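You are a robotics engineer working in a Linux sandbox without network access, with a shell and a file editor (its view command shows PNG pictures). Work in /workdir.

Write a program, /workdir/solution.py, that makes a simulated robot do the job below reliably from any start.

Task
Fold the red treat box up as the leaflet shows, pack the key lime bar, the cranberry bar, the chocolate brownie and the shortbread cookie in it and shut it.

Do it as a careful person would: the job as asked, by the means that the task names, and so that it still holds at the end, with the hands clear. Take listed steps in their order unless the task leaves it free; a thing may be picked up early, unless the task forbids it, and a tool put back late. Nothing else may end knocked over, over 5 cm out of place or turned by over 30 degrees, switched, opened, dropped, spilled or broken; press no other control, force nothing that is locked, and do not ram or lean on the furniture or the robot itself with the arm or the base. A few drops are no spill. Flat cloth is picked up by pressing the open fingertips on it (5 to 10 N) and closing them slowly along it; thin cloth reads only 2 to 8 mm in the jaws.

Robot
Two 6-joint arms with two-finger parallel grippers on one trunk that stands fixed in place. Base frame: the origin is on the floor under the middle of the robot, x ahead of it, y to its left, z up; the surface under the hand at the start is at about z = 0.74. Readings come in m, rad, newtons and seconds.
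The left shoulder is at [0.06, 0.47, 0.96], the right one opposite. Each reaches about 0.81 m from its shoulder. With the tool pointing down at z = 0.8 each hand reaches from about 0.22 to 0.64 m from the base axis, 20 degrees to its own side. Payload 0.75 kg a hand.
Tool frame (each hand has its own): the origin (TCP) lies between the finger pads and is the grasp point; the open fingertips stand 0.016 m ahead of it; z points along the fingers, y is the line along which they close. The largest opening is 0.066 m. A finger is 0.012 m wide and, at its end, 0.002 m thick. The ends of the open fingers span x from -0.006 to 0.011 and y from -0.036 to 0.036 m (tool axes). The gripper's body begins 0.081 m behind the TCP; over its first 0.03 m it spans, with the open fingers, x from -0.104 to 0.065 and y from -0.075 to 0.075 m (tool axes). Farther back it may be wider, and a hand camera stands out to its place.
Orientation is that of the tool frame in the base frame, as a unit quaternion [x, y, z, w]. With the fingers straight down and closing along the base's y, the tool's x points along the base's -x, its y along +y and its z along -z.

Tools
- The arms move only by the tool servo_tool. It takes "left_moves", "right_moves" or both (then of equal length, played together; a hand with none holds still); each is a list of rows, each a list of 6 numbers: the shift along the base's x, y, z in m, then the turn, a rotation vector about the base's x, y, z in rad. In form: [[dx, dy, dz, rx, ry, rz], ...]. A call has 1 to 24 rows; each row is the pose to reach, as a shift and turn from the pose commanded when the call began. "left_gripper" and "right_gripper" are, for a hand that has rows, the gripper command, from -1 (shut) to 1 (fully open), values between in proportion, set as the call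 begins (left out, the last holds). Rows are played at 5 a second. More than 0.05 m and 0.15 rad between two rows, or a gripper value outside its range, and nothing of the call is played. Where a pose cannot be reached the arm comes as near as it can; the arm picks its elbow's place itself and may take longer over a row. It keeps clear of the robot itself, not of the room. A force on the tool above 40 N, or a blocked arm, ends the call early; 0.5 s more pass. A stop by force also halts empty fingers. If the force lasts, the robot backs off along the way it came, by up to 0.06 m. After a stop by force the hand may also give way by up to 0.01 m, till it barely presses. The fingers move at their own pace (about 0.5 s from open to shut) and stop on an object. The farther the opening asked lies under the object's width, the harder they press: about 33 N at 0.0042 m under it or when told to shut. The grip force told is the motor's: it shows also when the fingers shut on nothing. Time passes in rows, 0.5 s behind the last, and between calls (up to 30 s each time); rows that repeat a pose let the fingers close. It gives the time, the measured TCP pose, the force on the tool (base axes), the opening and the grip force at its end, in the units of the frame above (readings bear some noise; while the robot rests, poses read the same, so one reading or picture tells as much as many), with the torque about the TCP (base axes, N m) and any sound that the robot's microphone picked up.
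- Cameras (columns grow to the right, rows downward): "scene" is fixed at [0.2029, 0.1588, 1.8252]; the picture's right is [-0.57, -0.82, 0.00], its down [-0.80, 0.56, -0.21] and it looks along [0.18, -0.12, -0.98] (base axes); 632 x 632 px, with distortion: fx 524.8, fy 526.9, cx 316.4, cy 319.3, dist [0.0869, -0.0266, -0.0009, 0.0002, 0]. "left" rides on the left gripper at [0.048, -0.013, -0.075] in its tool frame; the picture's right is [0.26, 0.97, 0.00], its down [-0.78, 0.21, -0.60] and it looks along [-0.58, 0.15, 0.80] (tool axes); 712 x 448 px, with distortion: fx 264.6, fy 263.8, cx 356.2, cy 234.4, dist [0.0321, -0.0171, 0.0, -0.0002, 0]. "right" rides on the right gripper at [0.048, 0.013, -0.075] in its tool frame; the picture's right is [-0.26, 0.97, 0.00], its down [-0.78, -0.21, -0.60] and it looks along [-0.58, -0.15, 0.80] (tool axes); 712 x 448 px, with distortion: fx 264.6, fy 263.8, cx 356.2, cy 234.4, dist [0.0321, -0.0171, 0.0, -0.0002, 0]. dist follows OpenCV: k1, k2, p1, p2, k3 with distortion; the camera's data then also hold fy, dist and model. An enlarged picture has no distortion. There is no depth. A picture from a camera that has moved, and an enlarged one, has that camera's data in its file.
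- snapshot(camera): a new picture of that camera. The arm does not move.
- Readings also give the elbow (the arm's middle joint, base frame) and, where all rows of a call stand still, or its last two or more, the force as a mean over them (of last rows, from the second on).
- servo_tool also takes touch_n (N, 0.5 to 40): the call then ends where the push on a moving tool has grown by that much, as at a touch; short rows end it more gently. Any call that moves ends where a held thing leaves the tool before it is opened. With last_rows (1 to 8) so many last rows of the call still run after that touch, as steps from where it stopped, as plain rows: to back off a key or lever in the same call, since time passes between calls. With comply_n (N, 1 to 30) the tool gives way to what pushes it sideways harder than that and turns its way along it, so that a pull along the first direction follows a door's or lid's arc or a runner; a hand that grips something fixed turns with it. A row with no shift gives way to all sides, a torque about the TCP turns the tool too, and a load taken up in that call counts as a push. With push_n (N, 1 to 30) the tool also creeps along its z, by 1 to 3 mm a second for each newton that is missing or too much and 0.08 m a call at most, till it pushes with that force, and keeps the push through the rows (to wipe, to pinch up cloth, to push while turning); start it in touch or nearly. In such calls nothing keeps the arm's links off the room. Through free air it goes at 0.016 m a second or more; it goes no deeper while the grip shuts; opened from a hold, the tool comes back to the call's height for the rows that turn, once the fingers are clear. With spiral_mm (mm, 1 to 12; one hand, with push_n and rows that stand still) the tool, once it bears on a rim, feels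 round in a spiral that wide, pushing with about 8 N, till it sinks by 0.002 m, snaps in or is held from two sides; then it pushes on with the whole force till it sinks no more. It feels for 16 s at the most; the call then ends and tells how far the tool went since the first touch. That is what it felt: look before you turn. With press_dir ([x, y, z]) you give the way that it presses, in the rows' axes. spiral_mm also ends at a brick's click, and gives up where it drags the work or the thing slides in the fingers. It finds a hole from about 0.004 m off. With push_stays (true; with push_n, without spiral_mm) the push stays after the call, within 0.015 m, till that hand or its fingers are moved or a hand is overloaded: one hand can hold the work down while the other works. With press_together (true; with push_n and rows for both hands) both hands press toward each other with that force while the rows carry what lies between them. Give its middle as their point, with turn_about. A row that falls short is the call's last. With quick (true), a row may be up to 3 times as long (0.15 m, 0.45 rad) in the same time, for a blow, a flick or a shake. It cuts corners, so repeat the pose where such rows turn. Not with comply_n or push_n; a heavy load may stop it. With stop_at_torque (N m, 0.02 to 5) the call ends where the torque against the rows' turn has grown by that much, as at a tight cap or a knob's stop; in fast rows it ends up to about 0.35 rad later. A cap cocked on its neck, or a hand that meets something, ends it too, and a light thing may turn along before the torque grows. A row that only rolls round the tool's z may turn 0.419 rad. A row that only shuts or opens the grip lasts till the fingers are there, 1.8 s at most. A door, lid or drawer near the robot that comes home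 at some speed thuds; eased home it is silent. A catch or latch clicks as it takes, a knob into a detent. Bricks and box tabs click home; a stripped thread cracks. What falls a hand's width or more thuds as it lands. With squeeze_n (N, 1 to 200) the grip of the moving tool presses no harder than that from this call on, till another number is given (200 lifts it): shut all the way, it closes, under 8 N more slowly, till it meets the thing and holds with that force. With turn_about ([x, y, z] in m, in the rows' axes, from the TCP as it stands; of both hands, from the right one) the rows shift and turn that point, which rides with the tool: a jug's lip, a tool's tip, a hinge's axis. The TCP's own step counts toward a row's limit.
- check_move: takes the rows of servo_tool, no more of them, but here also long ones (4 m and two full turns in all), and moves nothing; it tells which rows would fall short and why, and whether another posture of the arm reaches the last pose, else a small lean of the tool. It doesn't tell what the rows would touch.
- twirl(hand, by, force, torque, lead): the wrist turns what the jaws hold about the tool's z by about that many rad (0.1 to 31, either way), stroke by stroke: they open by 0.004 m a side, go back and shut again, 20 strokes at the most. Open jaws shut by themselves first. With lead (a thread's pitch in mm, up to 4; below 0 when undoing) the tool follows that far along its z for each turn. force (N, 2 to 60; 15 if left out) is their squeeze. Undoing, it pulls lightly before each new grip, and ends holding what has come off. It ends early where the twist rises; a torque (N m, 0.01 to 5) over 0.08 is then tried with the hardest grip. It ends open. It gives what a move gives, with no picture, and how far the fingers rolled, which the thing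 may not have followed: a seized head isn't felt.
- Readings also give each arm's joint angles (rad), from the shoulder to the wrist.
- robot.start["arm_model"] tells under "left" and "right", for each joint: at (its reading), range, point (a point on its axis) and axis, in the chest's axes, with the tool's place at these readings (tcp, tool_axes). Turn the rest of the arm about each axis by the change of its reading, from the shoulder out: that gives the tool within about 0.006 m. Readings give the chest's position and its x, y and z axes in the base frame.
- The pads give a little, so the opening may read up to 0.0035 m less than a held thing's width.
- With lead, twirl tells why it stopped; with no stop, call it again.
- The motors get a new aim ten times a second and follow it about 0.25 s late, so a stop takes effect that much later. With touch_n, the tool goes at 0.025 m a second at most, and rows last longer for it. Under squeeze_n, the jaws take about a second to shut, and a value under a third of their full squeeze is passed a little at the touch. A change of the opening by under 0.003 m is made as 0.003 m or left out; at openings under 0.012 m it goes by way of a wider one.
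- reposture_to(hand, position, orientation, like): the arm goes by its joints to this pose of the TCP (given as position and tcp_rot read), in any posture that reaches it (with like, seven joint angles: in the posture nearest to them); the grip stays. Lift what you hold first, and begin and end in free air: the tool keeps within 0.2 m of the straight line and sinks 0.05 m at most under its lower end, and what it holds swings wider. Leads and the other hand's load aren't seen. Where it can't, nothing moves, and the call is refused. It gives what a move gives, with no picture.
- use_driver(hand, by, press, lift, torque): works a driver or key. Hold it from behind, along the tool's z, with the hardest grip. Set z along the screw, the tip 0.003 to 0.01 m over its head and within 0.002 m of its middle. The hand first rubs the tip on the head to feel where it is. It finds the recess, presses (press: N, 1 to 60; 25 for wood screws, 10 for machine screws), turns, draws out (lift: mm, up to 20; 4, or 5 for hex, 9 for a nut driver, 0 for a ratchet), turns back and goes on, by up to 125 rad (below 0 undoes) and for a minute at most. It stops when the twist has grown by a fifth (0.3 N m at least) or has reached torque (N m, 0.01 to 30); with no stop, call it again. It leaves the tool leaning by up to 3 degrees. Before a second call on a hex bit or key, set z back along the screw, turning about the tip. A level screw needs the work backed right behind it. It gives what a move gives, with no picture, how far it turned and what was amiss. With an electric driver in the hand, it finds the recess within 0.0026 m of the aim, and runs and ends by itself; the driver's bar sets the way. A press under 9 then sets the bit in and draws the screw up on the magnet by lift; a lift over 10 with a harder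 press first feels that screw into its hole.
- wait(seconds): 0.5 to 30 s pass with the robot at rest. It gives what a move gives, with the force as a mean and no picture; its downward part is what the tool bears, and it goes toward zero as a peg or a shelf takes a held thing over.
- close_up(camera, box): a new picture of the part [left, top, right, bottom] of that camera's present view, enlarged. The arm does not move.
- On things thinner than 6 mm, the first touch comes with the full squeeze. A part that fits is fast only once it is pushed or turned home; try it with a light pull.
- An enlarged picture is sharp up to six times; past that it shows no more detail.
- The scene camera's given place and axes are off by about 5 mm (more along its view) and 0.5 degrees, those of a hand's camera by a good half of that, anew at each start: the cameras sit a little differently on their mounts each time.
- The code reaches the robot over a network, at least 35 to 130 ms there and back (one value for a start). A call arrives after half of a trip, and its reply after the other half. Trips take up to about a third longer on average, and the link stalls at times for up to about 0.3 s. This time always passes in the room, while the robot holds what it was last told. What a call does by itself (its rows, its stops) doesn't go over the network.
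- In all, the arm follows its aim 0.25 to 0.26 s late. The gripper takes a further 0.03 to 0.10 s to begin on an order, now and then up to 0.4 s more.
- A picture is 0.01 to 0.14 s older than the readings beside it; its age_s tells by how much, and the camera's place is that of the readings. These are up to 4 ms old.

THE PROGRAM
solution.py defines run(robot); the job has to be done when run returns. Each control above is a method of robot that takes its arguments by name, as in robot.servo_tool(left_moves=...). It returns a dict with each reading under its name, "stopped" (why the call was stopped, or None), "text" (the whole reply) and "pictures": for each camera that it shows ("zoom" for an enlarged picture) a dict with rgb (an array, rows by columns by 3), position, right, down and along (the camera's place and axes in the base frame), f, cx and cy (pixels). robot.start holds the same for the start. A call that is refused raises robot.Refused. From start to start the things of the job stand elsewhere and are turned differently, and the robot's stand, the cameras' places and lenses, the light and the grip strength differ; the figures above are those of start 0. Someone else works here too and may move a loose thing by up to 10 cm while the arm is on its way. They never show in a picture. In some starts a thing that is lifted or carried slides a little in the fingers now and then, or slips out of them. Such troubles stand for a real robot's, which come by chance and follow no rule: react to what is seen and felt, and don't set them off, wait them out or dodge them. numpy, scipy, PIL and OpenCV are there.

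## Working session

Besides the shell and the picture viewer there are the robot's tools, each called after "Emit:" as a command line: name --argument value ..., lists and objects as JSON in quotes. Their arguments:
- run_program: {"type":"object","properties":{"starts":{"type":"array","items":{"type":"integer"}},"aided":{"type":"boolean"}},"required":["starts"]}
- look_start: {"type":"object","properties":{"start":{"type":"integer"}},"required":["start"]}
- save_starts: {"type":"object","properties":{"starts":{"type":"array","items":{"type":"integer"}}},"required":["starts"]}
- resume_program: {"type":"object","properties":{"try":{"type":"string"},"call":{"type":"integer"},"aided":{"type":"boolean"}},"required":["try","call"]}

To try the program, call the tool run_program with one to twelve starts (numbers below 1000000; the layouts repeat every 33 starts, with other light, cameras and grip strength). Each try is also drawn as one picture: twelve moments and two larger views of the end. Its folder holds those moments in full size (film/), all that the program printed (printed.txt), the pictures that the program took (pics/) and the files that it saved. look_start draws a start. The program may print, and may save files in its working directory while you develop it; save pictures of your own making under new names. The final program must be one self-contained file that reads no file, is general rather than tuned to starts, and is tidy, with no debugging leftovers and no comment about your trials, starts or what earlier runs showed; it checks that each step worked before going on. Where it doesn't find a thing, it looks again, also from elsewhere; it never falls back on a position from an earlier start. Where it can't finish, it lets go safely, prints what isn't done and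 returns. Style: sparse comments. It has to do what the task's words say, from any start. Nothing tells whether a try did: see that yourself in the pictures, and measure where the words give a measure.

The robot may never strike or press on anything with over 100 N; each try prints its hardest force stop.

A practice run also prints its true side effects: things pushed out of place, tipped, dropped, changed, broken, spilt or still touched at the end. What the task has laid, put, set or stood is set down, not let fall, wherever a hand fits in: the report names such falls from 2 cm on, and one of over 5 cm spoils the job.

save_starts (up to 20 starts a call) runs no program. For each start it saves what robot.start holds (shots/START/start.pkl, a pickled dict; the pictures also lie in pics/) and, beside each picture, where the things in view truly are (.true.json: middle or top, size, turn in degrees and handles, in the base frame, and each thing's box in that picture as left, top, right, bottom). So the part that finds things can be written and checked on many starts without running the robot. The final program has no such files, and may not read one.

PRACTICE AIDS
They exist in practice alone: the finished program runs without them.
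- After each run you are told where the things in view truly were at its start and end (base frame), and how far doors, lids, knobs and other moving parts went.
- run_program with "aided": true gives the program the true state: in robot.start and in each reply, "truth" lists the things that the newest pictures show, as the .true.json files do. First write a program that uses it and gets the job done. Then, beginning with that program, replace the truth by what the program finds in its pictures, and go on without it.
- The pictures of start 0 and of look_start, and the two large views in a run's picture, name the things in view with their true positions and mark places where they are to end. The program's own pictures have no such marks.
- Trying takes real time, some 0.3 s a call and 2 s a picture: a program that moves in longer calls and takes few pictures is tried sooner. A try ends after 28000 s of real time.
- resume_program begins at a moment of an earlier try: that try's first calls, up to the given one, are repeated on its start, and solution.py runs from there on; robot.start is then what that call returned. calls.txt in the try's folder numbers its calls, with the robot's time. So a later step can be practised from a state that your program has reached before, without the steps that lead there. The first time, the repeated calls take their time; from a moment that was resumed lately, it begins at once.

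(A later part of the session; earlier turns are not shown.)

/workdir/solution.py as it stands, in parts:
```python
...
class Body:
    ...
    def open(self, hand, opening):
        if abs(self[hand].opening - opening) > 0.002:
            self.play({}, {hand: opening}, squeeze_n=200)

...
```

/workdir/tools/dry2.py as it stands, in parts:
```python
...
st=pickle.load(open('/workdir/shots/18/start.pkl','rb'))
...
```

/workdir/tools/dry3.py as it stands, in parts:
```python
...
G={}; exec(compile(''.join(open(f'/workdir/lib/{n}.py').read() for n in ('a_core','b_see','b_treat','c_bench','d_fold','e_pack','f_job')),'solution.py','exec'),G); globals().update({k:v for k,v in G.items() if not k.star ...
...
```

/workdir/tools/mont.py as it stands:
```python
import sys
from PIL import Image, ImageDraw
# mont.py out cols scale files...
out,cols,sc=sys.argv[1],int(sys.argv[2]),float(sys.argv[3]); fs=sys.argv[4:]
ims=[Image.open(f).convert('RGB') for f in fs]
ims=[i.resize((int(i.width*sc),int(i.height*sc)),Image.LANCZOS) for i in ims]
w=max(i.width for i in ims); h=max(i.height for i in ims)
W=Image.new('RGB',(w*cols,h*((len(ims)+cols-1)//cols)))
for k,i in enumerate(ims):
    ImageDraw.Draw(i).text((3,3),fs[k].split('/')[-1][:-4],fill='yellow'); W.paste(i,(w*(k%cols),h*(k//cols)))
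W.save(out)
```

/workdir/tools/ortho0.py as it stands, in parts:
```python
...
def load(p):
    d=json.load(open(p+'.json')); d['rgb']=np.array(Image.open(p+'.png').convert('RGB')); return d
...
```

Emit:
run_program --starts '[0,6,12,13]' --aided true

```text
start 0: the program crashed; ended at 5 s after 6 calls; force stops 0; side effects: none; picture: runs/049_start0/film.png
truly, at the start (base frame, m): red treat box middle [0.443, 0.096, 0.741], turned 146.0 degrees; key lime bar middle [0.417, 0.365, 0.749], turned 121.0 degrees; red treat box inside top [0.442, 0.094, 0.743], turned 146.0 degrees; cranberry bar middle [0.524, 0.394, 0.749], turned 125.0 degrees; chocolate brownie middle [0.645, 0.373, 0.749], turned 21.0 degrees; shortbread cookie middle [0.35, -0.414, 0.749], turned 43.0 degrees; flashlight battery middle [0.546, 0.58, 0.889], turned -90.0 degrees; red treat box lid middle [0.326, -0.074, 0.741], turned to -0.0 degrees (shut 90.0, open 0.0); red treat box back wall middle [0.383, 0.009, 0.741], turned to -0.0 degrees (shut 90.0, open 0.0); red treat box right lid wing middle [0.242, -0.02, 0.741], turned to 0.0 degrees (shut 90.0, open 0.0); red treat box left lid wing middle [0.407, -0.134, 0.741], turned to 0.0 degrees (shut 90.0, open 0.0); red treat box right back ear middle [0.292, 0.071, 0.741], turned to 0.0 degrees (shut 90.0, open 0.0); red treat box left back ear middle [0.475, -0.053, 0.741], turned to 0.0 degrees (shut 90.0, open 0.0); red treat box lid flap middle [0.272, -0.153, 0.741], turned to 0.0 degrees (shut 90.0, open 0.0); flashlight battery middle [0.545, 0.661, 0.889], turned -90.0 degrees; red treat box right side middle [0.352, 0.158, 0.741], turned to 0.0 degrees (shut 90.0, open 0.0)
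truly, at the end (base frame, m): red treat box middle [0.443, 0.096, 0.741], turned 146.0 degrees; key lime bar middle [0.417, 0.365, 0.749], turned 121.0 degrees; red treat box inside top [0.442, 0.094, 0.743], turned 146.0 degrees; cranberry bar middle [0.524, 0.394, 0.749], turned 125.0 degrees; chocolate brownie middle [0.645, 0.373, 0.749], turned 21.0 degrees; shortbread cookie middle [0.35, -0.414, 0.749], turned 43.0 degrees; flashlight battery middle [0.546, 0.58, 0.889], turned -90.0 degrees; red treat box right front ear middle [0.413, 0.247, 0.741], turned to -0.0 degrees (shut 90.0, open 0.0); flashlight battery middle [0.545, 0.661, 0.889], turned -90.0 degrees; red treat box inner wall middle [0.534, 0.228, 0.741], turned to 0.0 degrees (shut 90.0, open 0.0); red treat box wall top middle [0.518, 0.206, 0.741], turned to -0.0 degrees (shut 90.0, open 0.0); red treat box left lid wing middle [0.407, -0.134, 0.741], turned to 0.0 degrees (shut 90.0, open 0.0); red treat box front wall middle [0.503, 0.183, 0.741], turned to -0.0 degrees (shut 90.0, open 0.0); red treat box lid flap middle [0.272, -0.153, 0.741], turned to 0.0 degrees (shut 90.0, open 0.0); red treat box right side middle [0.352, 0.158, 0.741], turned to 0.0 degrees (shut 90.0, open 0.0); red treat box lid middle [0.326, -0.074, 0.741], turned to -0.0 degrees (shut 90.0, open 0.0)
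truly, parts that move: red treat box lid turns from 90 (shut) to 0 (open) degrees: -0 at the start, -0 to -0 on the way, -0 at the end; red treat box back wall turns from 90 (shut) to 0 (open) degrees: -0 at the start, -0 to -0 on the way, -0 at the end; red treat box right lid wing turns from 90 (shut) to 0 (open) degrees: 0 at the start, 0 to 0 on the way, 0 at the end; red treat box left lid wing turns from 90 (shut) to 0 (open) degrees: 0 at the start, 0 to 0 on the way, 0 at the end; red treat box right back ear turns from 90 (shut) to 0 (open) degrees: 0 at the start, 0 to 0 on the way, 0 at the end; red treat box left back ear turns from 90 (shut) to 0 (open) degrees: 0 at the start, 0 to 0 on the way, 0 at the end; red treat box lid flap turns from 90 (shut) to 0 (open) degrees: 0 at the start, 0 to 0 on the way, 0 at the end; red treat box right side turns from 90 (shut) to 0 (open) degrees: 0 at the start, 0 to 0 on the way, 0 at the end
   def g(s, *a, **k): r = f(s, *a, **k); after(s, r, *a, **k); return r
                                          ~~~~~^^^^^^^^^^^^^^^
  File "solution.py", line 1596, in <lambda>
    hook_(Bench, 'survey', lambda j, r: out(stamp(j), 'survey', j.box.p, np.degrees(j.box.yaw).round(1)))
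                                        ~~~^^^^^^^^^^^^^^^^^^^^^^^^^^^^^^^^^^^^^^^^^^^^^^^^^^^^^^^^^^^^^
  File "solution.py", line 1537, in out
    with open('dev.txt', 'a') as f: print(*a, file=f)
                                    ~~~~~^^^^^^^^^^^^
TypeError: print() got an unexpected keyword argument 'file'

Traceback (most recent call last):
  File "solution.py", line 1621, in stages
    getattr(j, s)()
    ~~~~~~~~~~~~~^^
  File "solution.py", line 1391, in get_ready
    self.survey()
    ~~~~~~~~~~~^^
  File "solution.py", line 1586, in g
    def g(s, *a, **k): r = f(s, *a, **k); after(s, r, *a, **k); return r
                                          ~~~~~^^^^^^^^^^^^^^^
  File "solution.py", line 1596, in <lambda>
    hook_(Bench, 'survey', lambda j, r: out(stamp(j), 'survey', j.box.p, np.degrees(j.box.yaw).round(1)))
                                        ~~~^^^^^^^^^^^^^^^^^^^^^^^^^^^^^^^^^^^^^^^^^^^^^^^^^^^^^^^^^^^^^
  File "solution.py", line 1537, in out
    with open('dev.txt', 'a') as f: print(*a, file=f)
                                    ~~~~~^^^^^^^^^^^^
TypeError: print() got an unexpected keyword argument 'file'

During handling of the above exception, another exception occurred:

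Traceback (most recent call last):
  File "solution.py", line 1628, in run
    def run(robot): stages(fresh(robot))
                    ~~~~~~^^^^^^^^^^^^^^
  File "solution.py", line 1624, in stages
    except Exception: print(traceback.format_exc()[-600:])
                      ~~~~~^^^^^^^^^^^^^^^^^^^^^^^^^^^^^^^
  File "solution.py", line 1539, in print
    def print(*a): _print(*a); out('   !!', *a)
                               ~~~^^^^^^^^^^^^^
  File "solution.py", line 1537, in out
    with open('dev.txt', 'a') as f: print(*a, file=f)
                                    ~~~~~^^^^^^^^^^^^
TypeError: print() got an unexpected keyword argument 'file'

start 6: the program crashed; ended at 5 s after 6 calls; force stops 0; side effects: none; picture: runs/049_start6/film.png
truly, at the start (base frame, m): red treat box middle [0.409, 0.115, 0.741], turned 166.0 degrees; key lime bar middle [0.358, 0.38, 0.749], turned -28.0 degrees; red treat box inside top [0.408, 0.114, 0.743], turned 166.0 degrees; cranberry bar middle [0.621, 0.351, 0.749], turned -22.0 degrees; chocolate brownie middle [0.525, 0.341, 0.749], turned -155.0 degrees; shortbread cookie middle [0.569, -0.24, 0.749], turned -74.0 degrees; red treat box lid middle [0.358, -0.085, 0.741], turned to 0.0 degrees (shut 90.0, open 0.0); red treat box back wall middle [0.383, 0.013, 0.741], turned to -0.0 degrees (shut 90.0, open 0.0); red treat box right lid wing middle [0.26, -0.063, 0.741], turned to 0.0 degrees (shut 90.0, open 0.0); red treat box right back ear middle [0.276, 0.04, 0.741], turned to 0.0 degrees (shut 90.0, open 0.0); red treat box left lid wing middle [0.455, -0.112, 0.741], turned to 0.0 degrees (shut 90.0, open 0.0); red treat box lid flap middle [0.335, -0.178, 0.741], turned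 to 0.0 degrees (shut 90.0, open 0.0); red treat box left back ear middle [0.49, -0.014, 0.741], turned to 0.0 degrees (shut 90.0, open 0.0); red treat box inner wall middle [0.448, 0.271, 0.741], turned to 0.0 degrees (shut 90.0, open 0.0); red treat box right side middle [0.302, 0.142, 0.741], turned to 0.0 degrees (shut 90.0, open 0.0); red treat box wall top middle [0.441, 0.244, 0.741], turned to -0.0 degrees (shut 90.0, open 0.0)
truly, at the end (base frame, m): red treat box middle [0.409, 0.115, 0.741], turned 166.0 degrees; key lime bar middle [0.358, 0.38, 0.749], turned -28.0 degrees; red treat box inside top [0.408, 0.114, 0.743], turned 166.0 degrees; cranberry bar middle [0.621, 0.351, 0.749], turned -22.0 degrees; chocolate brownie middle [0.525, 0.341, 0.749], turned -155.0 degrees; shortbread cookie middle [0.569, -0.24, 0.749], turned -74.0 degrees; red treat box inner wall middle [0.448, 0.271, 0.741], turned to 0.0 degrees (shut 90.0, open 0.0); red treat box wall top middle [0.441, 0.244, 0.741], turned to -0.0 degrees (shut 90.0, open 0.0); red treat box right front ear middle [0.328, 0.247, 0.741], turned to -0.0 degrees (shut 90.0, open 0.0); red treat box front wall middle [0.435, 0.218, 0.741], turned to -0.0 degrees (shut 90.0, open 0.0); red treat box lid flap middle [0.335, -0.178, 0.741], turned to 0.0 degrees (shut 90.0, open 0.0); red treat box left front ear middle [0.542, 0.193, 0.741], turned to -0.0 degrees (shut 90.0, open 0.0); red treat box left lid wing middle [0.455, -0.112, 0.741], turned to 0.0 degrees (shut 90.0, open 0.0); red treat box lid middle [0.358, -0.085, 0.741], turned to 0.0 degrees (shut 90.0, open 0.0); red treat box right side middle [0.302, 0.142, 0.741], turned to 0.0 degrees (shut 90.0, open 0.0); red treat box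 left side middle [0.516, 0.088, 0.741], turned to 0.0 degrees (shut 90.0, open 0.0)
truly, parts that move: red treat box lid turns from 90 (shut) to 0 (open) degrees: 0 at the start, 0 to 0 on the way, 0 at the end; red treat box back wall turns from 90 (shut) to 0 (open) degrees: -0 at the start, -0 to -0 on the way, -0 at the end; red treat box right lid wing turns from 90 (shut) to 0 (open) degrees: 0 at the start, 0 to 0 on the way, 0 at the end; red treat box right back ear turns from 90 (shut) to 0 (open) degrees: 0 at the start, 0 to 0 on the way, 0 at the end; red treat box left lid wing turns from 90 (shut) to 0 (open) degrees: 0 at the start, 0 to 0 on the way, 0 at the end; red treat box lid flap turns from 90 (shut) to 0 (open) degrees: 0 at the start, 0 to 0 on the way, 0 at the end; red treat box left back ear turns from 90 (shut) to 0 (open) degrees: 0 at the start, 0 to 0 on the way, 0 at the end; red treat box inner wall turns from 90 (shut) to 0 (open) degrees: 0 at the start, 0 to 0 on the way, 0 at the end
   def g(s, *a, **k): r = f(s, *a, **k); after(s, r, *a, **k); return r
                                          ~~~~~^^^^^^^^^^^^^^^
  File "solution.py", line 1596, in <lambda>
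    hook_(Bench, 'survey', lambda j, r: out(stamp(j), 'survey', j.box.p, np.degrees(j.box.yaw).round(1)))
                                        ~~~^^^^^^^^^^^^^^^^^^^^^^^^^^^^^^^^^^^^^^^^^^^^^^^^^^^^^^^^^^^^^
  File "solution.py", line 1537, in out
    with open('dev.txt', 'a') as f: print(*a, file=f)
                                    ~~~~~^^^^^^^^^^^^
TypeError: print() got an unexpected keyword argument 'file'

Traceback (most recent call last):
  File "solution.py", line 1621, in stages
    getattr(j, s)()
    ~~~~~~~~~~~~~^^
  File "solution.py", line 1391, in get_ready
    self.survey()
    ~~~~~~~~~~~^^
  File "solution.py", line 1586, in g
    def g(s, *a, **k): r = f(s, *a, **k); after(s, r, *a, **k); return r
                                          ~~~~~^^^^^^^^^^^^^^^
  File "solution.py", line 1596, in <lambda>
    hook_(Bench, 'survey', lambda j, r: out(stamp(j), 'survey', j.box.p, np.degrees(j.box.yaw).round(1)))
                                        ~~~^^^^^^^^^^^^^^^^^^^^^^^^^^^^^^^^^^^^^^^^^^^^^^^^^^^^^^^^^^^^^
  File "solution.py", line 1537, in out
    with open('dev.txt', 'a') as f: print(*a, file=f)
                                    ~~~~~^^^^^^^^^^^^
TypeError: print() got an unexpected keyword argument 'file'

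During handling of the above exception, another exception occurred:

Traceback (most recent call last):
  File "solution.py", line 1628, in run
    def run(robot): stages(fresh(robot))
                    ~~~~~~^^^^^^^^^^^^^^
  File "solution.py", line 1624, in stages
    except Exception: print(traceback.format_exc()[-600:])
                      ~~~~~^^^^^^^^^^^^^^^^^^^^^^^^^^^^^^^
  File "solution.py", line 1539, in print
    def print(*a): _print(*a); out('   !!', *a)
                               ~~~^^^^^^^^^^^^^
  File "solution.py", line 1537, in out
    with open('dev.txt', 'a') as f: print(*a, file=f)
                                    ~~~~~^^^^^^^^^^^^
TypeError: print() got an unexpected keyword argument 'file'

start 12: the program crashed; ended at 5 s after 6 calls; force stops 0; side effects: none; picture: runs/049_start12/film.png
truly, at the start (base frame, m): red treat box middle [0.464, 0.074, 0.741], turned 172.0 degrees; key lime bar middle [0.406, 0.33, 0.749], turned 156.0 degrees; red treat box inside top [0.464, 0.072, 0.743], turned 172.0 degrees; cranberry bar middle [0.508, 0.322, 0.749], turned -105.0 degrees; chocolate brownie middle [0.603, 0.339, 0.749], turned 108.0 degrees; shortbread cookie middle [0.582, -0.338, 0.749], turned 141.0 degrees; red treat box right front ear middle [0.37, 0.196, 0.741], turned to -0.0 degrees (shut 90.0, open 0.0); red treat box inner wall middle [0.487, 0.233, 0.741], turned to 0.0 degrees (shut 90.0, open 0.0); red treat box wall top middle [0.483, 0.206, 0.741], turned to -0.0 degrees (shut 90.0, open 0.0); red treat box front wall middle [0.479, 0.179, 0.741], turned to -0.0 degrees (shut 90.0, open 0.0); red treat box right side middle [0.355, 0.09, 0.741], turned to 0.0 degrees (shut 90.0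, open 0.0); red treat box right back ear middle [0.34, -0.014, 0.741], turned to 0.0 degrees (shut 90.0, open 0.0); red treat box left front ear middle [0.589, 0.165, 0.741], turned to -0.0 degrees (shut 90.0, open 0.0); red treat box right lid wing middle [0.335, -0.119, 0.741], turned to 0.0 degrees (shut 90.0, open 0.0); flashlight battery middle [0.546, 0.58, 0.889], turned -90.0 degrees; red treat box back wall middle [0.449, -0.031, 0.741], turned to -0.0 degrees (shut 90.0, open 0.0)
truly, at the end (base frame, m): red treat box middle [0.464, 0.074, 0.741], turned 172.0 degrees; key lime bar middle [0.406, 0.33, 0.749], turned 156.0 degrees; red treat box inside top [0.464, 0.072, 0.743], turned 172.0 degrees; cranberry bar middle [0.508, 0.322, 0.749], turned -105.0 degrees; chocolate brownie middle [0.603, 0.339, 0.749], turned 108.0 degrees; shortbread cookie middle [0.582, -0.338, 0.749], turned 141.0 degrees; flashlight battery middle [0.546, 0.58, 0.889], turned -90.0 degrees; red treat box lid flap middle [0.422, -0.225, 0.741], turned to 0.0 degrees (shut 90.0, open 0.0); red treat box inner wall middle [0.487, 0.233, 0.741], turned to 0.0 degrees (shut 90.0, open 0.0); red treat box wall top middle [0.483, 0.206, 0.741], turned to -0.0 degrees (shut 90.0, open 0.0); red treat box right front ear middle [0.37, 0.196, 0.741], turned to -0.0 degrees (shut 90.0, open 0.0); flashlight battery middle [0.545, 0.661, 0.889], turned -90.0 degrees; red treat box front wall middle [0.479, 0.179, 0.741], turned to -0.0 degrees (shut 90.0, open 0.0); red treat box lid middle [0.435, -0.13, 0.741], turned to 0.0 degrees (shut 90.0, open 0.0); red treat box left lid wing middle [0.534, -0.147, 0.741], turned to 0.0 degrees (shut 90.0, open 0.0); red treat box right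 lid wing middle [0.335, -0.119, 0.741], turned to 0.0 degrees (shut 90.0, open 0.0)
truly, parts that move: red treat box right front ear turns from 90 (shut) to 0 (open) degrees: -0 at the start, -0 to -0 on the way, -0 at the end; red treat box inner wall turns from 90 (shut) to 0 (open) degrees: 0 at the start, 0 to 0 on the way, 0 at the end; red treat box wall top turns from 90 (shut) to 0 (open) degrees: -0 at the start, -0 to -0 on the way, -0 at the end; red treat box front wall turns from 90 (shut) to 0 (open) degrees: -0 at the start, -0 to -0 on the way, -0 at the end; red treat box right side turns from 90 (shut) to 0 (open) degrees: 0 at the start, 0 to 0 on the way, 0 at the end; red treat box right back ear turns from 90 (shut) to 0 (open) degrees: 0 at the start, 0 to 0 on the way, 0 at the end; red treat box left front ear turns from 90 (shut) to 0 (open) degrees: -0 at the start, -0 to -0 on the way, -0 at the end; red treat box right lid wing turns from 90 (shut) to 0 (open) degrees: 0 at the start, 0 to 0 on the way, 0 at the end
   def g(s, *a, **k): r = f(s, *a, **k); after(s, r, *a, **k); return r
                                          ~~~~~^^^^^^^^^^^^^^^
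  File "solution.py", line 1596, in <lambda>
    hook_(Bench, 'survey', lambda j, r: out(stamp(j), 'survey', j.box.p, np.degrees(j.box.yaw).round(1)))
                                        ~~~^^^^^^^^^^^^^^^^^^^^^^^^^^^^^^^^^^^^^^^^^^^^^^^^^^^^^^^^^^^^^
  File "solution.py", line 1537, in out
    with open('dev.txt', 'a') as f: print(*a, file=f)
                                    ~~~~~^^^^^^^^^^^^
TypeError: print() got an unexpected keyword argument 'file'

Traceback (most recent call last):
  File "solution.py", line 1621, in stages
    getattr(j, s)()
    ~~~~~~~~~~~~~^^
  File "solution.py", line 1391, in get_ready
    self.survey()
    ~~~~~~~~~~~^^
  File "solution.py", line 1586, in g
    def g(s, *a, **k): r = f(s, *a, **k); after(s, r, *a, **k); return r
                                          ~~~~~^^^^^^^^^^^^^^^
  File "solution.py", line 1596, in <lambda>
    hook_(Bench, 'survey', lambda j, r: out(stamp(j), 'survey', j.box.p, np.degrees(j.box.yaw).round(1)))
                                        ~~~^^^^^^^^^^^^^^^^^^^^^^^^^^^^^^^^^^^^^^^^^^^^^^^^^^^^^^^^^^^^^
  File "solution.py", line 1537, in out
    with open('dev.txt', 'a') as f: print(*a, file=f)
                                    ~~~~~^^^^^^^^^^^^
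TypeError: print() got an unexpected keyword argument 'file'

During handling of the above exception, another exception occurred:

Traceback (most recent call last):
  File "solution.py", line 1628, in run
    def run(robot): stages(fresh(robot))
                    ~~~~~~^^^^^^^^^^^^^^
  File "solution.py", line 1624, in stages
    except Exception: print(traceback.format_exc()[-600:])
                      ~~~~~^^^^^^^^^^^^^^^^^^^^^^^^^^^^^^^
  File "solution.py", line 1539, in print
    def print(*a): _print(*a); out('   !!', *a)
                               ~~~^^^^^^^^^^^^^
  File "solution.py", line 1537, in out
    with open('dev.txt', 'a') as f: print(*a, file=f)
                                    ~~~~~^^^^^^^^^^^^
TypeError: print() got an unexpected keyword argument 'file'

start 13: the program crashed; ended at 5 s after 6 calls; force stops 0; side effects: none; picture: runs/049_start13/film.png
truly, at the start (base frame, m): red treat box middle [0.435, 0.116, 0.741], turned 176.0 degrees; key lime bar middle [0.416, 0.394, 0.749], turned 129.0 degrees; red treat box inside top [0.435, 0.114, 0.743], turned 176.0 degrees; cranberry bar middle [0.659, 0.356, 0.749], turned 47.0 degrees; chocolate brownie middle [0.645, 0.135, 0.749], turned -11.0 degrees; shortbread cookie middle [0.401, -0.267, 0.749], turned -61.0 degrees; red treat box inner wall middle [0.446, 0.276, 0.741], turned to 0.0 degrees (shut 90.0, open 0.0); red treat box wall top middle [0.444, 0.249, 0.741], turned to -0.0 degrees (shut 90.0, open 0.0); red treat box right back ear middle [0.318, 0.018, 0.741], turned to 0.0 degrees (shut 90.0, open 0.0); red treat box right lid wing middle [0.321, -0.086, 0.741], turned to 0.0 degrees (shut 90.0, open 0.0); red treat box front wall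 middle [0.442, 0.222, 0.741], turned to -0.0 degrees (shut 90.0, open 0.0); red treat box right front ear middle [0.332, 0.231, 0.741], turned to -0.0 degrees (shut 90.0, open 0.0); red treat box lid middle [0.422, -0.09, 0.741], turned to 0.0 degrees (shut 90.0, open 0.0); red treat box back wall middle [0.428, 0.011, 0.741], turned to -0.0 degrees (shut 90.0, open 0.0); red treat box left front ear middle [0.553, 0.216, 0.741], turned to -0.0 degrees (shut 90.0, open 0.0); red treat box right side middle [0.325, 0.123, 0.741], turned to -0.0 degrees (shut 90.0, open 0.0)
truly, at the end (base frame, m): red treat box middle [0.435, 0.116, 0.741], turned 176.0 degrees; key lime bar middle [0.416, 0.394, 0.749], turned 129.0 degrees; red treat box inside top [0.435, 0.114, 0.743], turned 176.0 degrees; cranberry bar middle [0.659, 0.356, 0.749], turned 47.0 degrees; chocolate brownie middle [0.645, 0.135, 0.749], turned -11.0 degrees; shortbread cookie middle [0.401, -0.267, 0.749], turned -61.0 degrees; red treat box inner wall middle [0.446, 0.276, 0.741], turned to 0.0 degrees (shut 90.0, open 0.0); red treat box wall top middle [0.444, 0.249, 0.741], turned to -0.0 degrees (shut 90.0, open 0.0); red treat box lid flap middle [0.415, -0.185, 0.741], turned to 0.0 degrees (shut 90.0, open 0.0); red treat box front wall middle [0.442, 0.222, 0.741], turned to -0.0 degrees (shut 90.0, open 0.0); red treat box right front ear middle [0.332, 0.231, 0.741], turned to -0.0 degrees (shut 90.0, open 0.0); red treat box left front ear middle [0.553, 0.216, 0.741], turned to -0.0 degrees (shut 90.0, open 0.0); red treat box lid middle [0.422, -0.09, 0.741], turned to 0.0 degrees (shut 90.0, open 0.0); red treat box left lid wing middle [0.522, -0.099, 0.741], turned to 0.0 degrees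 (shut 90.0, open 0.0); red treat box right side middle [0.325, 0.123, 0.741], turned to -0.0 degrees (shut 90.0, open 0.0); red treat box right lid wing middle [0.321, -0.086, 0.741], turned to 0.0 degrees (shut 90.0, open 0.0)
truly, parts that move: red treat box inner wall turns from 90 (shut) to 0 (open) degrees: 0 at the start, 0 to 0 on the way, 0 at the end; red treat box wall top turns from 90 (shut) to 0 (open) degrees: -0 at the start, -0 to -0 on the way, -0 at the end; red treat box right back ear turns from 90 (shut) to 0 (open) degrees: 0 at the start, 0 to 0 on the way, 0 at the end; red treat box right lid wing turns from 90 (shut) to 0 (open) degrees: 0 at the start, 0 to 0 on the way, 0 at the end; red treat box front wall turns from 90 (shut) to 0 (open) degrees: -0 at the start, -0 to -0 on the way, -0 at the end; red treat box right front ear turns from 90 (shut) to 0 (open) degrees: -0 at the start, -0 to -0 on the way, -0 at the end; red treat box lid turns from 90 (shut) to 0 (open) degrees: 0 at the start, 0 to 0 on the way, 0 at the end; red treat box back wall turns from 90 (shut) to 0 (open) degrees: -0 at the start, -0 to -0 on the way, -0 at the end
   def g(s, *a, **k): r = f(s, *a, **k); after(s, r, *a, **k); return r
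                                          ~~~~~^^^^^^^^^^^^^^^
  File "solution.py", line 1596, in <lambda>
    hook_(Bench, 'survey', lambda j, r: out(stamp(j), 'survey', j.box.p, np.degrees(j.box.yaw).round(1)))
                                        ~~~^^^^^^^^^^^^^^^^^^^^^^^^^^^^^^^^^^^^^^^^^^^^^^^^^^^^^^^^^^^^^
  File "solution.py", line 1537, in out
    with open('dev.txt', 'a') as f: print(*a, file=f)
                                    ~~~~~^^^^^^^^^^^^
TypeError: print() got an unexpected keyword argument 'file'

Traceback (most recent call last):
  File "solution.py", line 1621, in stages
    getattr(j, s)()
    ~~~~~~~~~~~~~^^
  File "solution.py", line 1391, in get_ready
    self.survey()
    ~~~~~~~~~~~^^
  File "solution.py", line 1586, in g
    def g(s, *a, **k): r = f(s, *a, **k); after(s, r, *a, **k); return r
                                          ~~~~~^^^^^^^^^^^^^^^
  File "solution.py", line 1596, in <lambda>
    hook_(Bench, 'survey', lambda j, r: out(stamp(j), 'survey', j.box.p, np.degrees(j.box.yaw).round(1)))
                                        ~~~^^^^^^^^^^^^^^^^^^^^^^^^^^^^^^^^^^^^^^^^^^^^^^^^^^^^^^^^^^^^^
  File "solution.py", line 1537, in out
    with open('dev.txt', 'a') as f: print(*a, file=f)
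                                    ~~~~~^^^^^^^^^^^^
TypeError: print() got an unexpected keyword argument 'file'

During handling of the above exception, another exception occurred:

Traceback (most recent call last):
  File "solution.py", line 1628, in run
    def run(robot): stages(fresh(robot))
                    ~~~~~~^^^^^^^^^^^^^^
  File "solution.py", line 1624, in stages
    except Exception: print(traceback.format_exc()[-600:])
                      ~~~~~^^^^^^^^^^^^^^^^^^^^^^^^^^^^^^^
  File "solution.py", line 1539, in print
    def print(*a): _print(*a); out('   !!', *a)
                               ~~~^^^^^^^^^^^^^
  File "solution.py", line 1537, in out
    with open('dev.txt', 'a') as f: print(*a, file=f)
                                    ~~~~~^^^^^^^^^^^^
TypeError: print() got an unexpected keyword argument 'file'
```

```bash
cd /workdir && sed -i "s/as f: print(\*a, file=f)/as f: _print(*a, file=f)/" lib/dev.py && ./mk exp/full.py && cat > tools/smoke.py <<'E'
# runs solution.py against a fake robot that returns the start's pictures, to catch plain errors
import pickle,os,runpy,numpy as np,sys
os.chdir('/tmp'); G=runpy.run_path('/workdir/solution.py'); st=pickle.load(open('/workdir/shots/12/start.pkl','rb'))
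class F:
    Refused=KeyError; start=st; n=0
    def __getattr__(s,name):
        def call(**k):
            s.n+=1
            if s.n>int(sys.argv[1]): raise SystemExit('enough')
            return dict(st,stopped=None,pictures=dict(st['pictures'],zoom=st['pictures']['scene']))
        return call
G['run'](F())
E
python3 tools/smoke.py 30; tail -5 /tmp/dev.txt
```

```text
c8 t0 survey [0.461  0.0758 0.74  ] 172.4
c28 t0 calibrate left True [0.3 0.  0.  0.1 0.1 0.  0.  0.  0.1 0.1] [ 0.3 -1.2 -0.   0.5 -2.5  0.3] [ -9.   2. -10.]enough
```

Emit:
run_program --starts '[12]' --aided true

```text
start 12: the program ran to its end; ended at 764 s after 454 calls; force stops 3, the hardest at 41 N; side effects: none; picture: runs/050_start12/film.png
truly, at the start (base frame, m): red treat box middle [0.464, 0.074, 0.741], turned 172.0 degrees; key lime bar middle [0.406, 0.33, 0.749], turned 156.0 degrees; red treat box inside top [0.464, 0.072, 0.743], turned 172.0 degrees; cranberry bar middle [0.508, 0.322, 0.749], turned -105.0 degrees; chocolate brownie middle [0.603, 0.339, 0.749], turned 108.0 degrees; shortbread cookie middle [0.582, -0.338, 0.749], turned 141.0 degrees; red treat box right front ear middle [0.37, 0.196, 0.741], turned to -0.0 degrees (shut 90.0, open 0.0); red treat box inner wall middle [0.487, 0.233, 0.741], turned to 0.0 degrees (shut 90.0, open 0.0); red treat box wall top middle [0.483, 0.206, 0.741], turned to -0.0 degrees (shut 90.0, open 0.0); red treat box front wall middle [0.479, 0.179, 0.741], turned to -0.0 degrees (shut 90.0, open 0.0); red treat box right side middle [0.355, 0.09, 0.741], turned to 0.0 degrees (shut 90.0, open 0.0); red treat box right back ear middle [0.34, -0.014, 0.741], turned to 0.0 degrees (shut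 90.0, open 0.0); red treat box left front ear middle [0.589, 0.165, 0.741], turned to -0.0 degrees (shut 90.0, open 0.0); red treat box right lid wing middle [0.335, -0.119, 0.741], turned to 0.0 degrees (shut 90.0, open 0.0); flashlight battery middle [0.546, 0.58, 0.889], turned -90.0 degrees; red treat box back wall middle [0.449, -0.031, 0.741], turned to -0.0 degrees (shut 90.0, open 0.0)
truly, at the end (base frame, m): red treat box middle [0.476, 0.097, 0.742], turned 165.0 degrees; key lime bar middle [0.409, 0.382, 0.749], turned 171.0 degrees; red treat box inside top [0.475, 0.095, 0.743], turned 165.0 degrees; cranberry bar middle [0.531, 0.359, 0.749], turned 172.0 degrees; chocolate brownie middle [0.606, 0.342, 0.749], turned 109.0 degrees; shortbread cookie middle [0.582, -0.338, 0.749], turned 141.0 degrees; red treat box lid flap middle [0.396, -0.194, 0.742], turned to 0.9 degrees (shut 90.0, open 0.0); red treat box right front ear middle [0.392, 0.202, 0.772], turned to 89.0 degrees (shut 90.0, open 0.0); red treat box wall top middle [0.497, 0.173, 0.79], turned to 80.3 degrees (shut 90.0, open 0.0); flashlight battery middle [0.545, 0.661, 0.889], turned -90.0 degrees; red treat box front wall middle [0.497, 0.176, 0.766], turned to 89.4 degrees (shut 90.0, open 0.0); red treat box inner wall middle [0.496, 0.169, 0.767], turned to 98.7 degrees (shut 90.0, open 0.0); red treat box left lid wing middle [0.517, -0.131, 0.742], turned to 0.6 degrees (shut 90.0, open 0.0); red treat box lid middle [0.421, -0.102, 0.741], turned to 0.9 degrees (shut 90.0, open 0.0); red treat box left front ear middle [0.552, 0.158, 0.766], turned to 89.6 degrees (shut 90.0, open 0.0); red treat box right side middle [0.369, 0.126, 0.744], turned to 4.0 degrees (shut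 90.0, open 0.0)
truly, parts that move: red treat box right front ear turns from 90 (shut) to 0 (open) degrees: -0 at the start, -27.9 to 146.6 on the way, 89 at the end; red treat box inner wall turns from 90 (shut) to 0 (open) degrees: 0 at the start, 0 to 107.7 on the way, 98.7 at the end; red treat box wall top turns from 90 (shut) to 0 (open) degrees: -0 at the start, -3.4 to 85.4 on the way, 80.3 at the end; red treat box front wall turns from 90 (shut) to 0 (open) degrees: -0 at the start, -2 to 91.7 on the way, 89.4 at the end; red treat box right side turns from 90 (shut) to 0 (open) degrees: 0 at the start, -2.4 to 146.6 on the way, 4 at the end; red treat box right back ear turns from 90 (shut) to 0 (open) degrees: 0 at the start, -27.9 to 4.1 on the way, -1.3 at the end; red treat box left front ear turns from 90 (shut) to 0 (open) degrees: -0 at the start, -76.1 to 127 on the way, 89.6 at the end; red treat box right lid wing turns from 90 (shut) to 0 (open) degrees: 0 at the start, 0 to 2.7 on the way, 1.2 at the end
fold the ears in: stopped in row 23 (left hand): the force on the tool passed its limit at 40 N (the readings are from after the stop); the commanded pose is now the measured one
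slide the box into place: stopped in row 5 (left hand): the force on the tool passed its limit at 40 N (the readings are from after the stop); the commanded pose is now the measured one
slide the box into place: stopped in row 5 (left hand): the force on the tool passed its limit at 41 N (the readings are from after the stop); the commanded pose is now the measured one
STOPPED fold_lid could not prise up the far wing
```

```bash
cd /workdir && grep -v '^\[ck' runs/050_start12/dev.txt | cut -c1-170
```

```text
c6 t5 survey [0.4608 0.0752 0.74  ] 172.4
c30 t35 calibrate left True [1.2 1.9 1.5 5.1 1.6 0.9 1.8 1.5 1.9 1.8] [-0.9 -0.3  0.3  0.9 -3.5 -1.2] [-18.  -3.  -4.]
c54 t63 calibrate right True [0.7 0.8 1.3 1.3 3.9 0.6 1.2 1.5 0.5 2.1] [ 0.1 -0.2  0.3  1.1 -0.  -2.6] [ 3. -2. -0.]
  offset [-0.0032  0.0017 -0.001 ]
   c60 t68 box(-46,9,-7.9) mm0.014  err(0,0,0.0)
    c62 see key 0.00 [0.237 0.054]  err[-166. -278.] -63
    c62 see cra 0.02 [0.339 0.527]  err[-166.  203.] 36
    c62 see cho 0.09 [0.302 0.516]  err[-298.  175.] -18
    c62 see sho 0.04 [ 0.579 -0.317]  err[ 0. 19.] 0
    c64 see key 0.73 [0.401 0.33 ]  err[-2. -2.] 0
    c64 see cra 0.59 [0.501 0.324]  err[-4.  0.] 3
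    c64 see cho 0.07 [0.508 0.32 ]  err[-92. -21.] -30
    c64 see sho 0.01 [0.382 0.511]  err[-197.  847.] 0
    c67 see key 0.00 [0.691 0.18 ]  err[ 288. -152.] 66
    c67 see cra 0.00 [ 0.349 -0.405]  err[-156. -729.] 45
    c67 see cho 0.29 [0.589 0.32 ]  err[-11. -21.] 30
    c67 see sho 0.03 [ 0.245 -0.378]  err[-334.  -42.] 0
    c69 see key 0.00 [ 0.59 -0.5 ]  err[ 187. -832.] -12
    c69 see cra 0.04 [0.676 0.088]  err[ 171. -236.] -36
    c69 see cho 0.01 [0.858 0.093]  err[ 258. -248.] 21
    c69 see sho 0.05 [ 0.365 -0.501]  err[-214. -165.] 0
    c72 see key 0.76 [0.401 0.328]  err[-2. -4.] 0
    c72 see cra 0.76 [0.501 0.32 ]  err[-4. -4.] 0
    c72 see cho 0.53 [0.597 0.339]  err[-3. -2.] 0
    c72 see sho 0.07 [0.246 0.215]  err[-333.  551.] 0
    c74 see key 0.17 [0.4  0.33]  err[-3. -2.] 0
    c74 see cra 0.71 [0.502 0.321]  err[-3. -3.] 0
    c74 see cho 0.62 [0.598 0.34 ]  err[-2. -1.] 3
    c74 see sho 0.05 [ 0.58  -0.326]  err[ 1. 10.] 0
    c77 see key 0.00 [ 0.231 -0.152]  err[-172. -484.] -75
    c77 see cra 0.00 [0.757 0.125]  err[ 252. -199.] -39
    c77 see cho 0.09 [ 0.244 -0.183]  err[-356. -524.] -15
    c77 see sho 0.47 [ 0.579 -0.334]  err[0. 2.] 0
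c78 t92 MOVE THE KEY LIME BAR ASIDE
    plan left key [0.401 0.328] -> [0.4  0.37] ((180, 0, 0), 8)
    c81 see key 0.66 [0.402 0.33 ]  err[-1. -2.] 0
    c83 see key 0.65 [0.4   0.331]  err[-3. -1.] 0
    c85 grip w39.0 g5.5
c91 t113 MOVE THE CRANBERRY BAR ASIDE
    plan left cra [0.501 0.32 ] -> [0.5  0.36] ((0, 0, 0), -89)
    c94 see cra 0.64 [0.502 0.323]  err[-3. -1.] 0
    c96 see cra 0.64 [0.503 0.322]  err[-2. -2.] 0
    c98 grip w39.4 g4.2
c104 t138 SLIDE THE BOX INTO PLACE
   c113 t151 box(-4,-3,-1.2) mm0.012  err(-2,1,-0.7)
c113 t151 PRISE UP THE FAR SIDE
    c117 grip w61.1 g10.5
    prise far side False
   c126 t176 box(-1,-3,-0.6) mm0.013  err(1,-1,-0.3)
    c130 grip w60.2 g12.3
    prise far side True
   c139 t200 box(5,-3,0.5) mm0.010  err(-1,-1,-0.3)
c139 t200 PRISE UP THE NEAR SIDE
    c143 grip w54.6 g11.6
    prise near side True
   c152 t224 box(3,-3,-0.3) mm0.010  err(0,-0,0.4)
c152 t224 FOLD THE FAR SIDE UP
   c171 t259 box(8,-6,1.2) mm0.011 ffe=-42 err(-5,1,-1.1)
    gauge fs 81
c171 t259 FOLD THE NEAR SIDE UP
   c191 t298 box(14,-6,2.7) mm0.016 nfe=-13 ffe=-42 err(-13,-2,-2.6)
    gauge ns 90
c191 t298 FOLD THE EARS IN
   c202 t329  stopped in row 23 (left hand): the force on the tool passed its limit at 40 N (the readings are from after the stop); the commanded pose is now the measured
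   !! fold the ears in: stopped in row 23 (left hand): the force on the tool passed its limit at 40 N (the readings are from after the stop); the commanded pose is now th
   c204 t332 thud 
   c209 t336 box(22,-5,3.8) mm0.046 ns=87 fs=91 nfe=8 ffe=74 nbe=-13 front=2 err(-82,-121,-33.6) tilt5
    gauge ffe 81
    gauge nfe 81
c209 t336 FOLD THE EARS IN
   c230 t388 box(25,-5,2.2) mm0.034 ns=65 fs=90 nfe=9 ffe=74 nbe=-4 front=2 err(-87,-120,-31.0) tilt5
    gauge fbe 93
    gauge nbe 93
c230 t388 STAND THE FRONT WALL UP
c230 t388 PRISE UP THE INNER
    c234 grip w35.4 g2.5
    prise inner False
   c243 t410 box(25,-13,13.3) mm0.034 ns=51 fs=88 nfe=18 ffe=74 nbe=-3 front=2 err(-125,-88,-36.1) tilt4
c243 t410 SLIDE THE BOX INTO PLACE
   c252 t423 box(8,-17,-1.2) mm0.029 ns=21 nfe=18 ffe=74 front=2 err(-140,-62,-32.7) tilt4
   c256 t431  stopped in row 5 (left hand): the force on the tool passed its limit at 40 N (the readings are from after the stop); the commanded pose is now the measured 
   !! slide the box into place: stopped in row 5 (left hand): the force on the tool passed its limit at 40 N (the readings are from after the stop); the commanded pose is
   c262 t437 box(9,-27,1.6) mm0.040 ns=22 nfe=18 ffe=74 err(-144,-40,-34.5) tilt4
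   c266 t444  stopped in row 5 (left hand): the force on the tool passed its limit at 41 N (the readings are from after the stop); the commanded pose is now the measured 
   !! slide the box into place: stopped in row 5 (left hand): the force on the tool passed its limit at 41 N (the readings are from after the stop); the commanded pose is
   c272 t451 box(-136,-58,-32.8) mm0.033 ns=22 nfe=18 ffe=74 err(8,0,2.0) tilt3
   c282 t471 box(-1,-7,-1.3) mm0.016 nfe=17 ffe=74 err(-3,1,-0.6)
    c286 grip w47.4 g12.1
    prise inner True
   c295 t496 box(-2,-5,-1.4) mm0.010 nfe=17 ffe=74 inner=8 err(-2,-0,-0.4)
   c312 t530 box(4,3,0.8) mm0.017 nfe=80 ffe=85 front=45 top=37 inner=35 err(-9,-10,-2.7)
    gauge front 48
c312 t530 LOCK THE FRONT WALL'S TABS
   c318 t546  stopped in row 3 (left hand): the held thing left the tool; the commanded pose is now the measured one
   c320 t548  stopped in row 1 (left hand): the held thing left the tool; the commanded pose is now the measured one
   c348 t593 box(11,7,2.8) mm0.016 nfe=82 ffe=85 front=52 top=13 inner=26 err(-27,6,-2.6)
   c360 t615 click, click 
   c371 t628 box(47,3,11.8) mm0.008 nfe=102 ffe=90 front=89 top=80 inner=99 err(-59,20,-10.7)
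    gauge front 90
c371 t628 PRISE UP THE FAR WING
c371 t628 SLIDE THE BOX INTO PLACE
   c380 t643 box(4,22,3.6) mm0.034 nfe=89 front=89 top=80 inner=99 err(-73,-15,-14.4)
   c389 t656 box(-10,1,-3.8) mm0.018 nfe=89 ffe=90 front=89 top=80 inner=99 err(-62,-21,-8.1)
    c393 grip w43.7 g2.8
    prise far wing False
   c402 t675 box(-28,-9,-8.9) mm0.012 nfe=89 ffe=90 front=89 top=80 inner=99 err(-40,-11,-4.0)
    c406 grip w43.5 g1.9
    prise far wing False
   c415 t694 box(-30,-8,-8.7) mm0.014 nfe=89 ffe=90 front=89 top=80 inner=99 err(-34,-11,-4.2)
    c419 grip w43.8 g2.4
    prise far wing False
   c428 t714 box(-32,-7,-6.9) mm0.013 nfe=89 ffe=90 front=89 top=80 inner=99 err(-30,-9,-7.0)
    c432 grip w58.2 g13.3
    prise far wing False
   c441 t739 box(-31,-5,-8.2) mm0.020 nfe=89 ffe=90 front=89 top=80 inner=99 err(-27,-11,-6.7)
    c445 grip w58.2 g13.3
    prise far wing False
   c454 t764 box(-27,-7,-8.1) mm0.015 nfe=89 ffe=90 front=89 top=80 inner=99 err(-29,-11,-6.7)
   !! STOPPED fold_lid could not prise up the far wing
```

View /workdir/runs/050_start12/film.png

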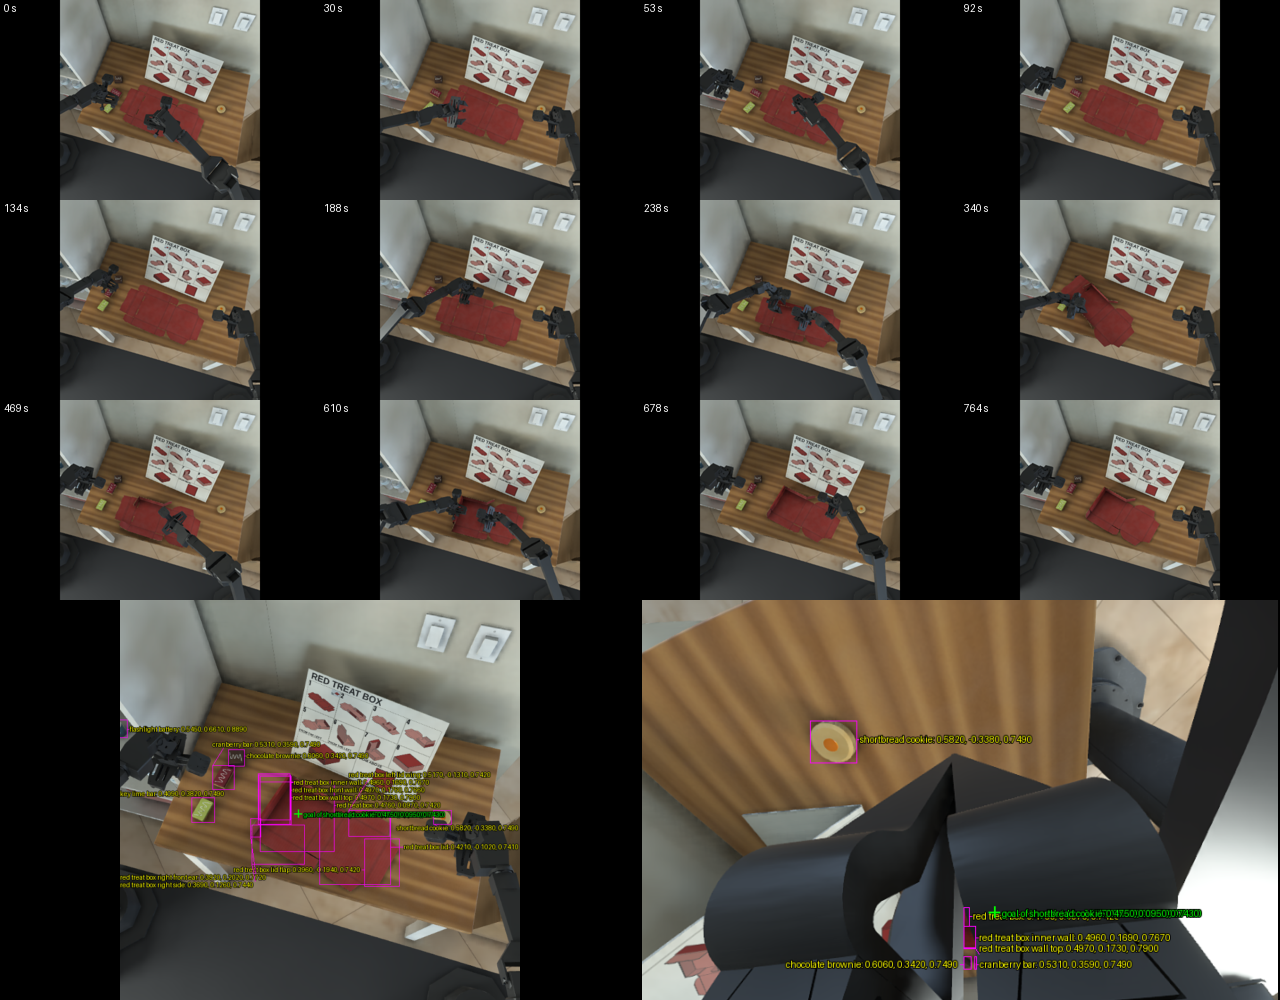

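```bash
cd /workdir && ls runs/050_start12/pics | grep png | tr '\n' ' ' | cut -c1-600; python3 tools/mont.py view/m.png 2 0.8 shots/12/pics/000_right.png runs/050_start12/pics/030_left.png runs/050_start12/pics/190_left.png runs/050_start12/pics/083_left.png
```

```text
000_left.png 000_right.png 000_scene.png 001_scene.png 002_zoom.png 005_scene.png 006_zoom.png 008_left.png 011_left.png 013_left.png 018_left.png 023_left.png 025_left.png 027_left.png 030_left.png 032_left.png 035_left.png 037_right.png 039_right.png 042_right.png 046_right.png 051_right.png 054_right.png 056_right.png 058_right.png 061_right.png 063_right.png 069_left.png 070_right.png 072_left.png 075_left.png 078_right.png 081_right.png 084_left.png 087_left.png 090_right.png 095_left.png 098_left.png 112_left.png 114_left.png 134_left.png 135_right.png 150_left.png 151_right.png 165_leftTraceback (most recent call last):
  File "/workdir/tools/mont.py", line 5, in <module>
    ims=[Image.open(f).convert('RGB') for f in fs]
         ~~~~~~~~~~^^^
    fp = builtins.open(filename, "rb")
FileNotFoundError: [Errno 2] No such file or directory: 'runs/050_start12/pics/190_left.png'
```

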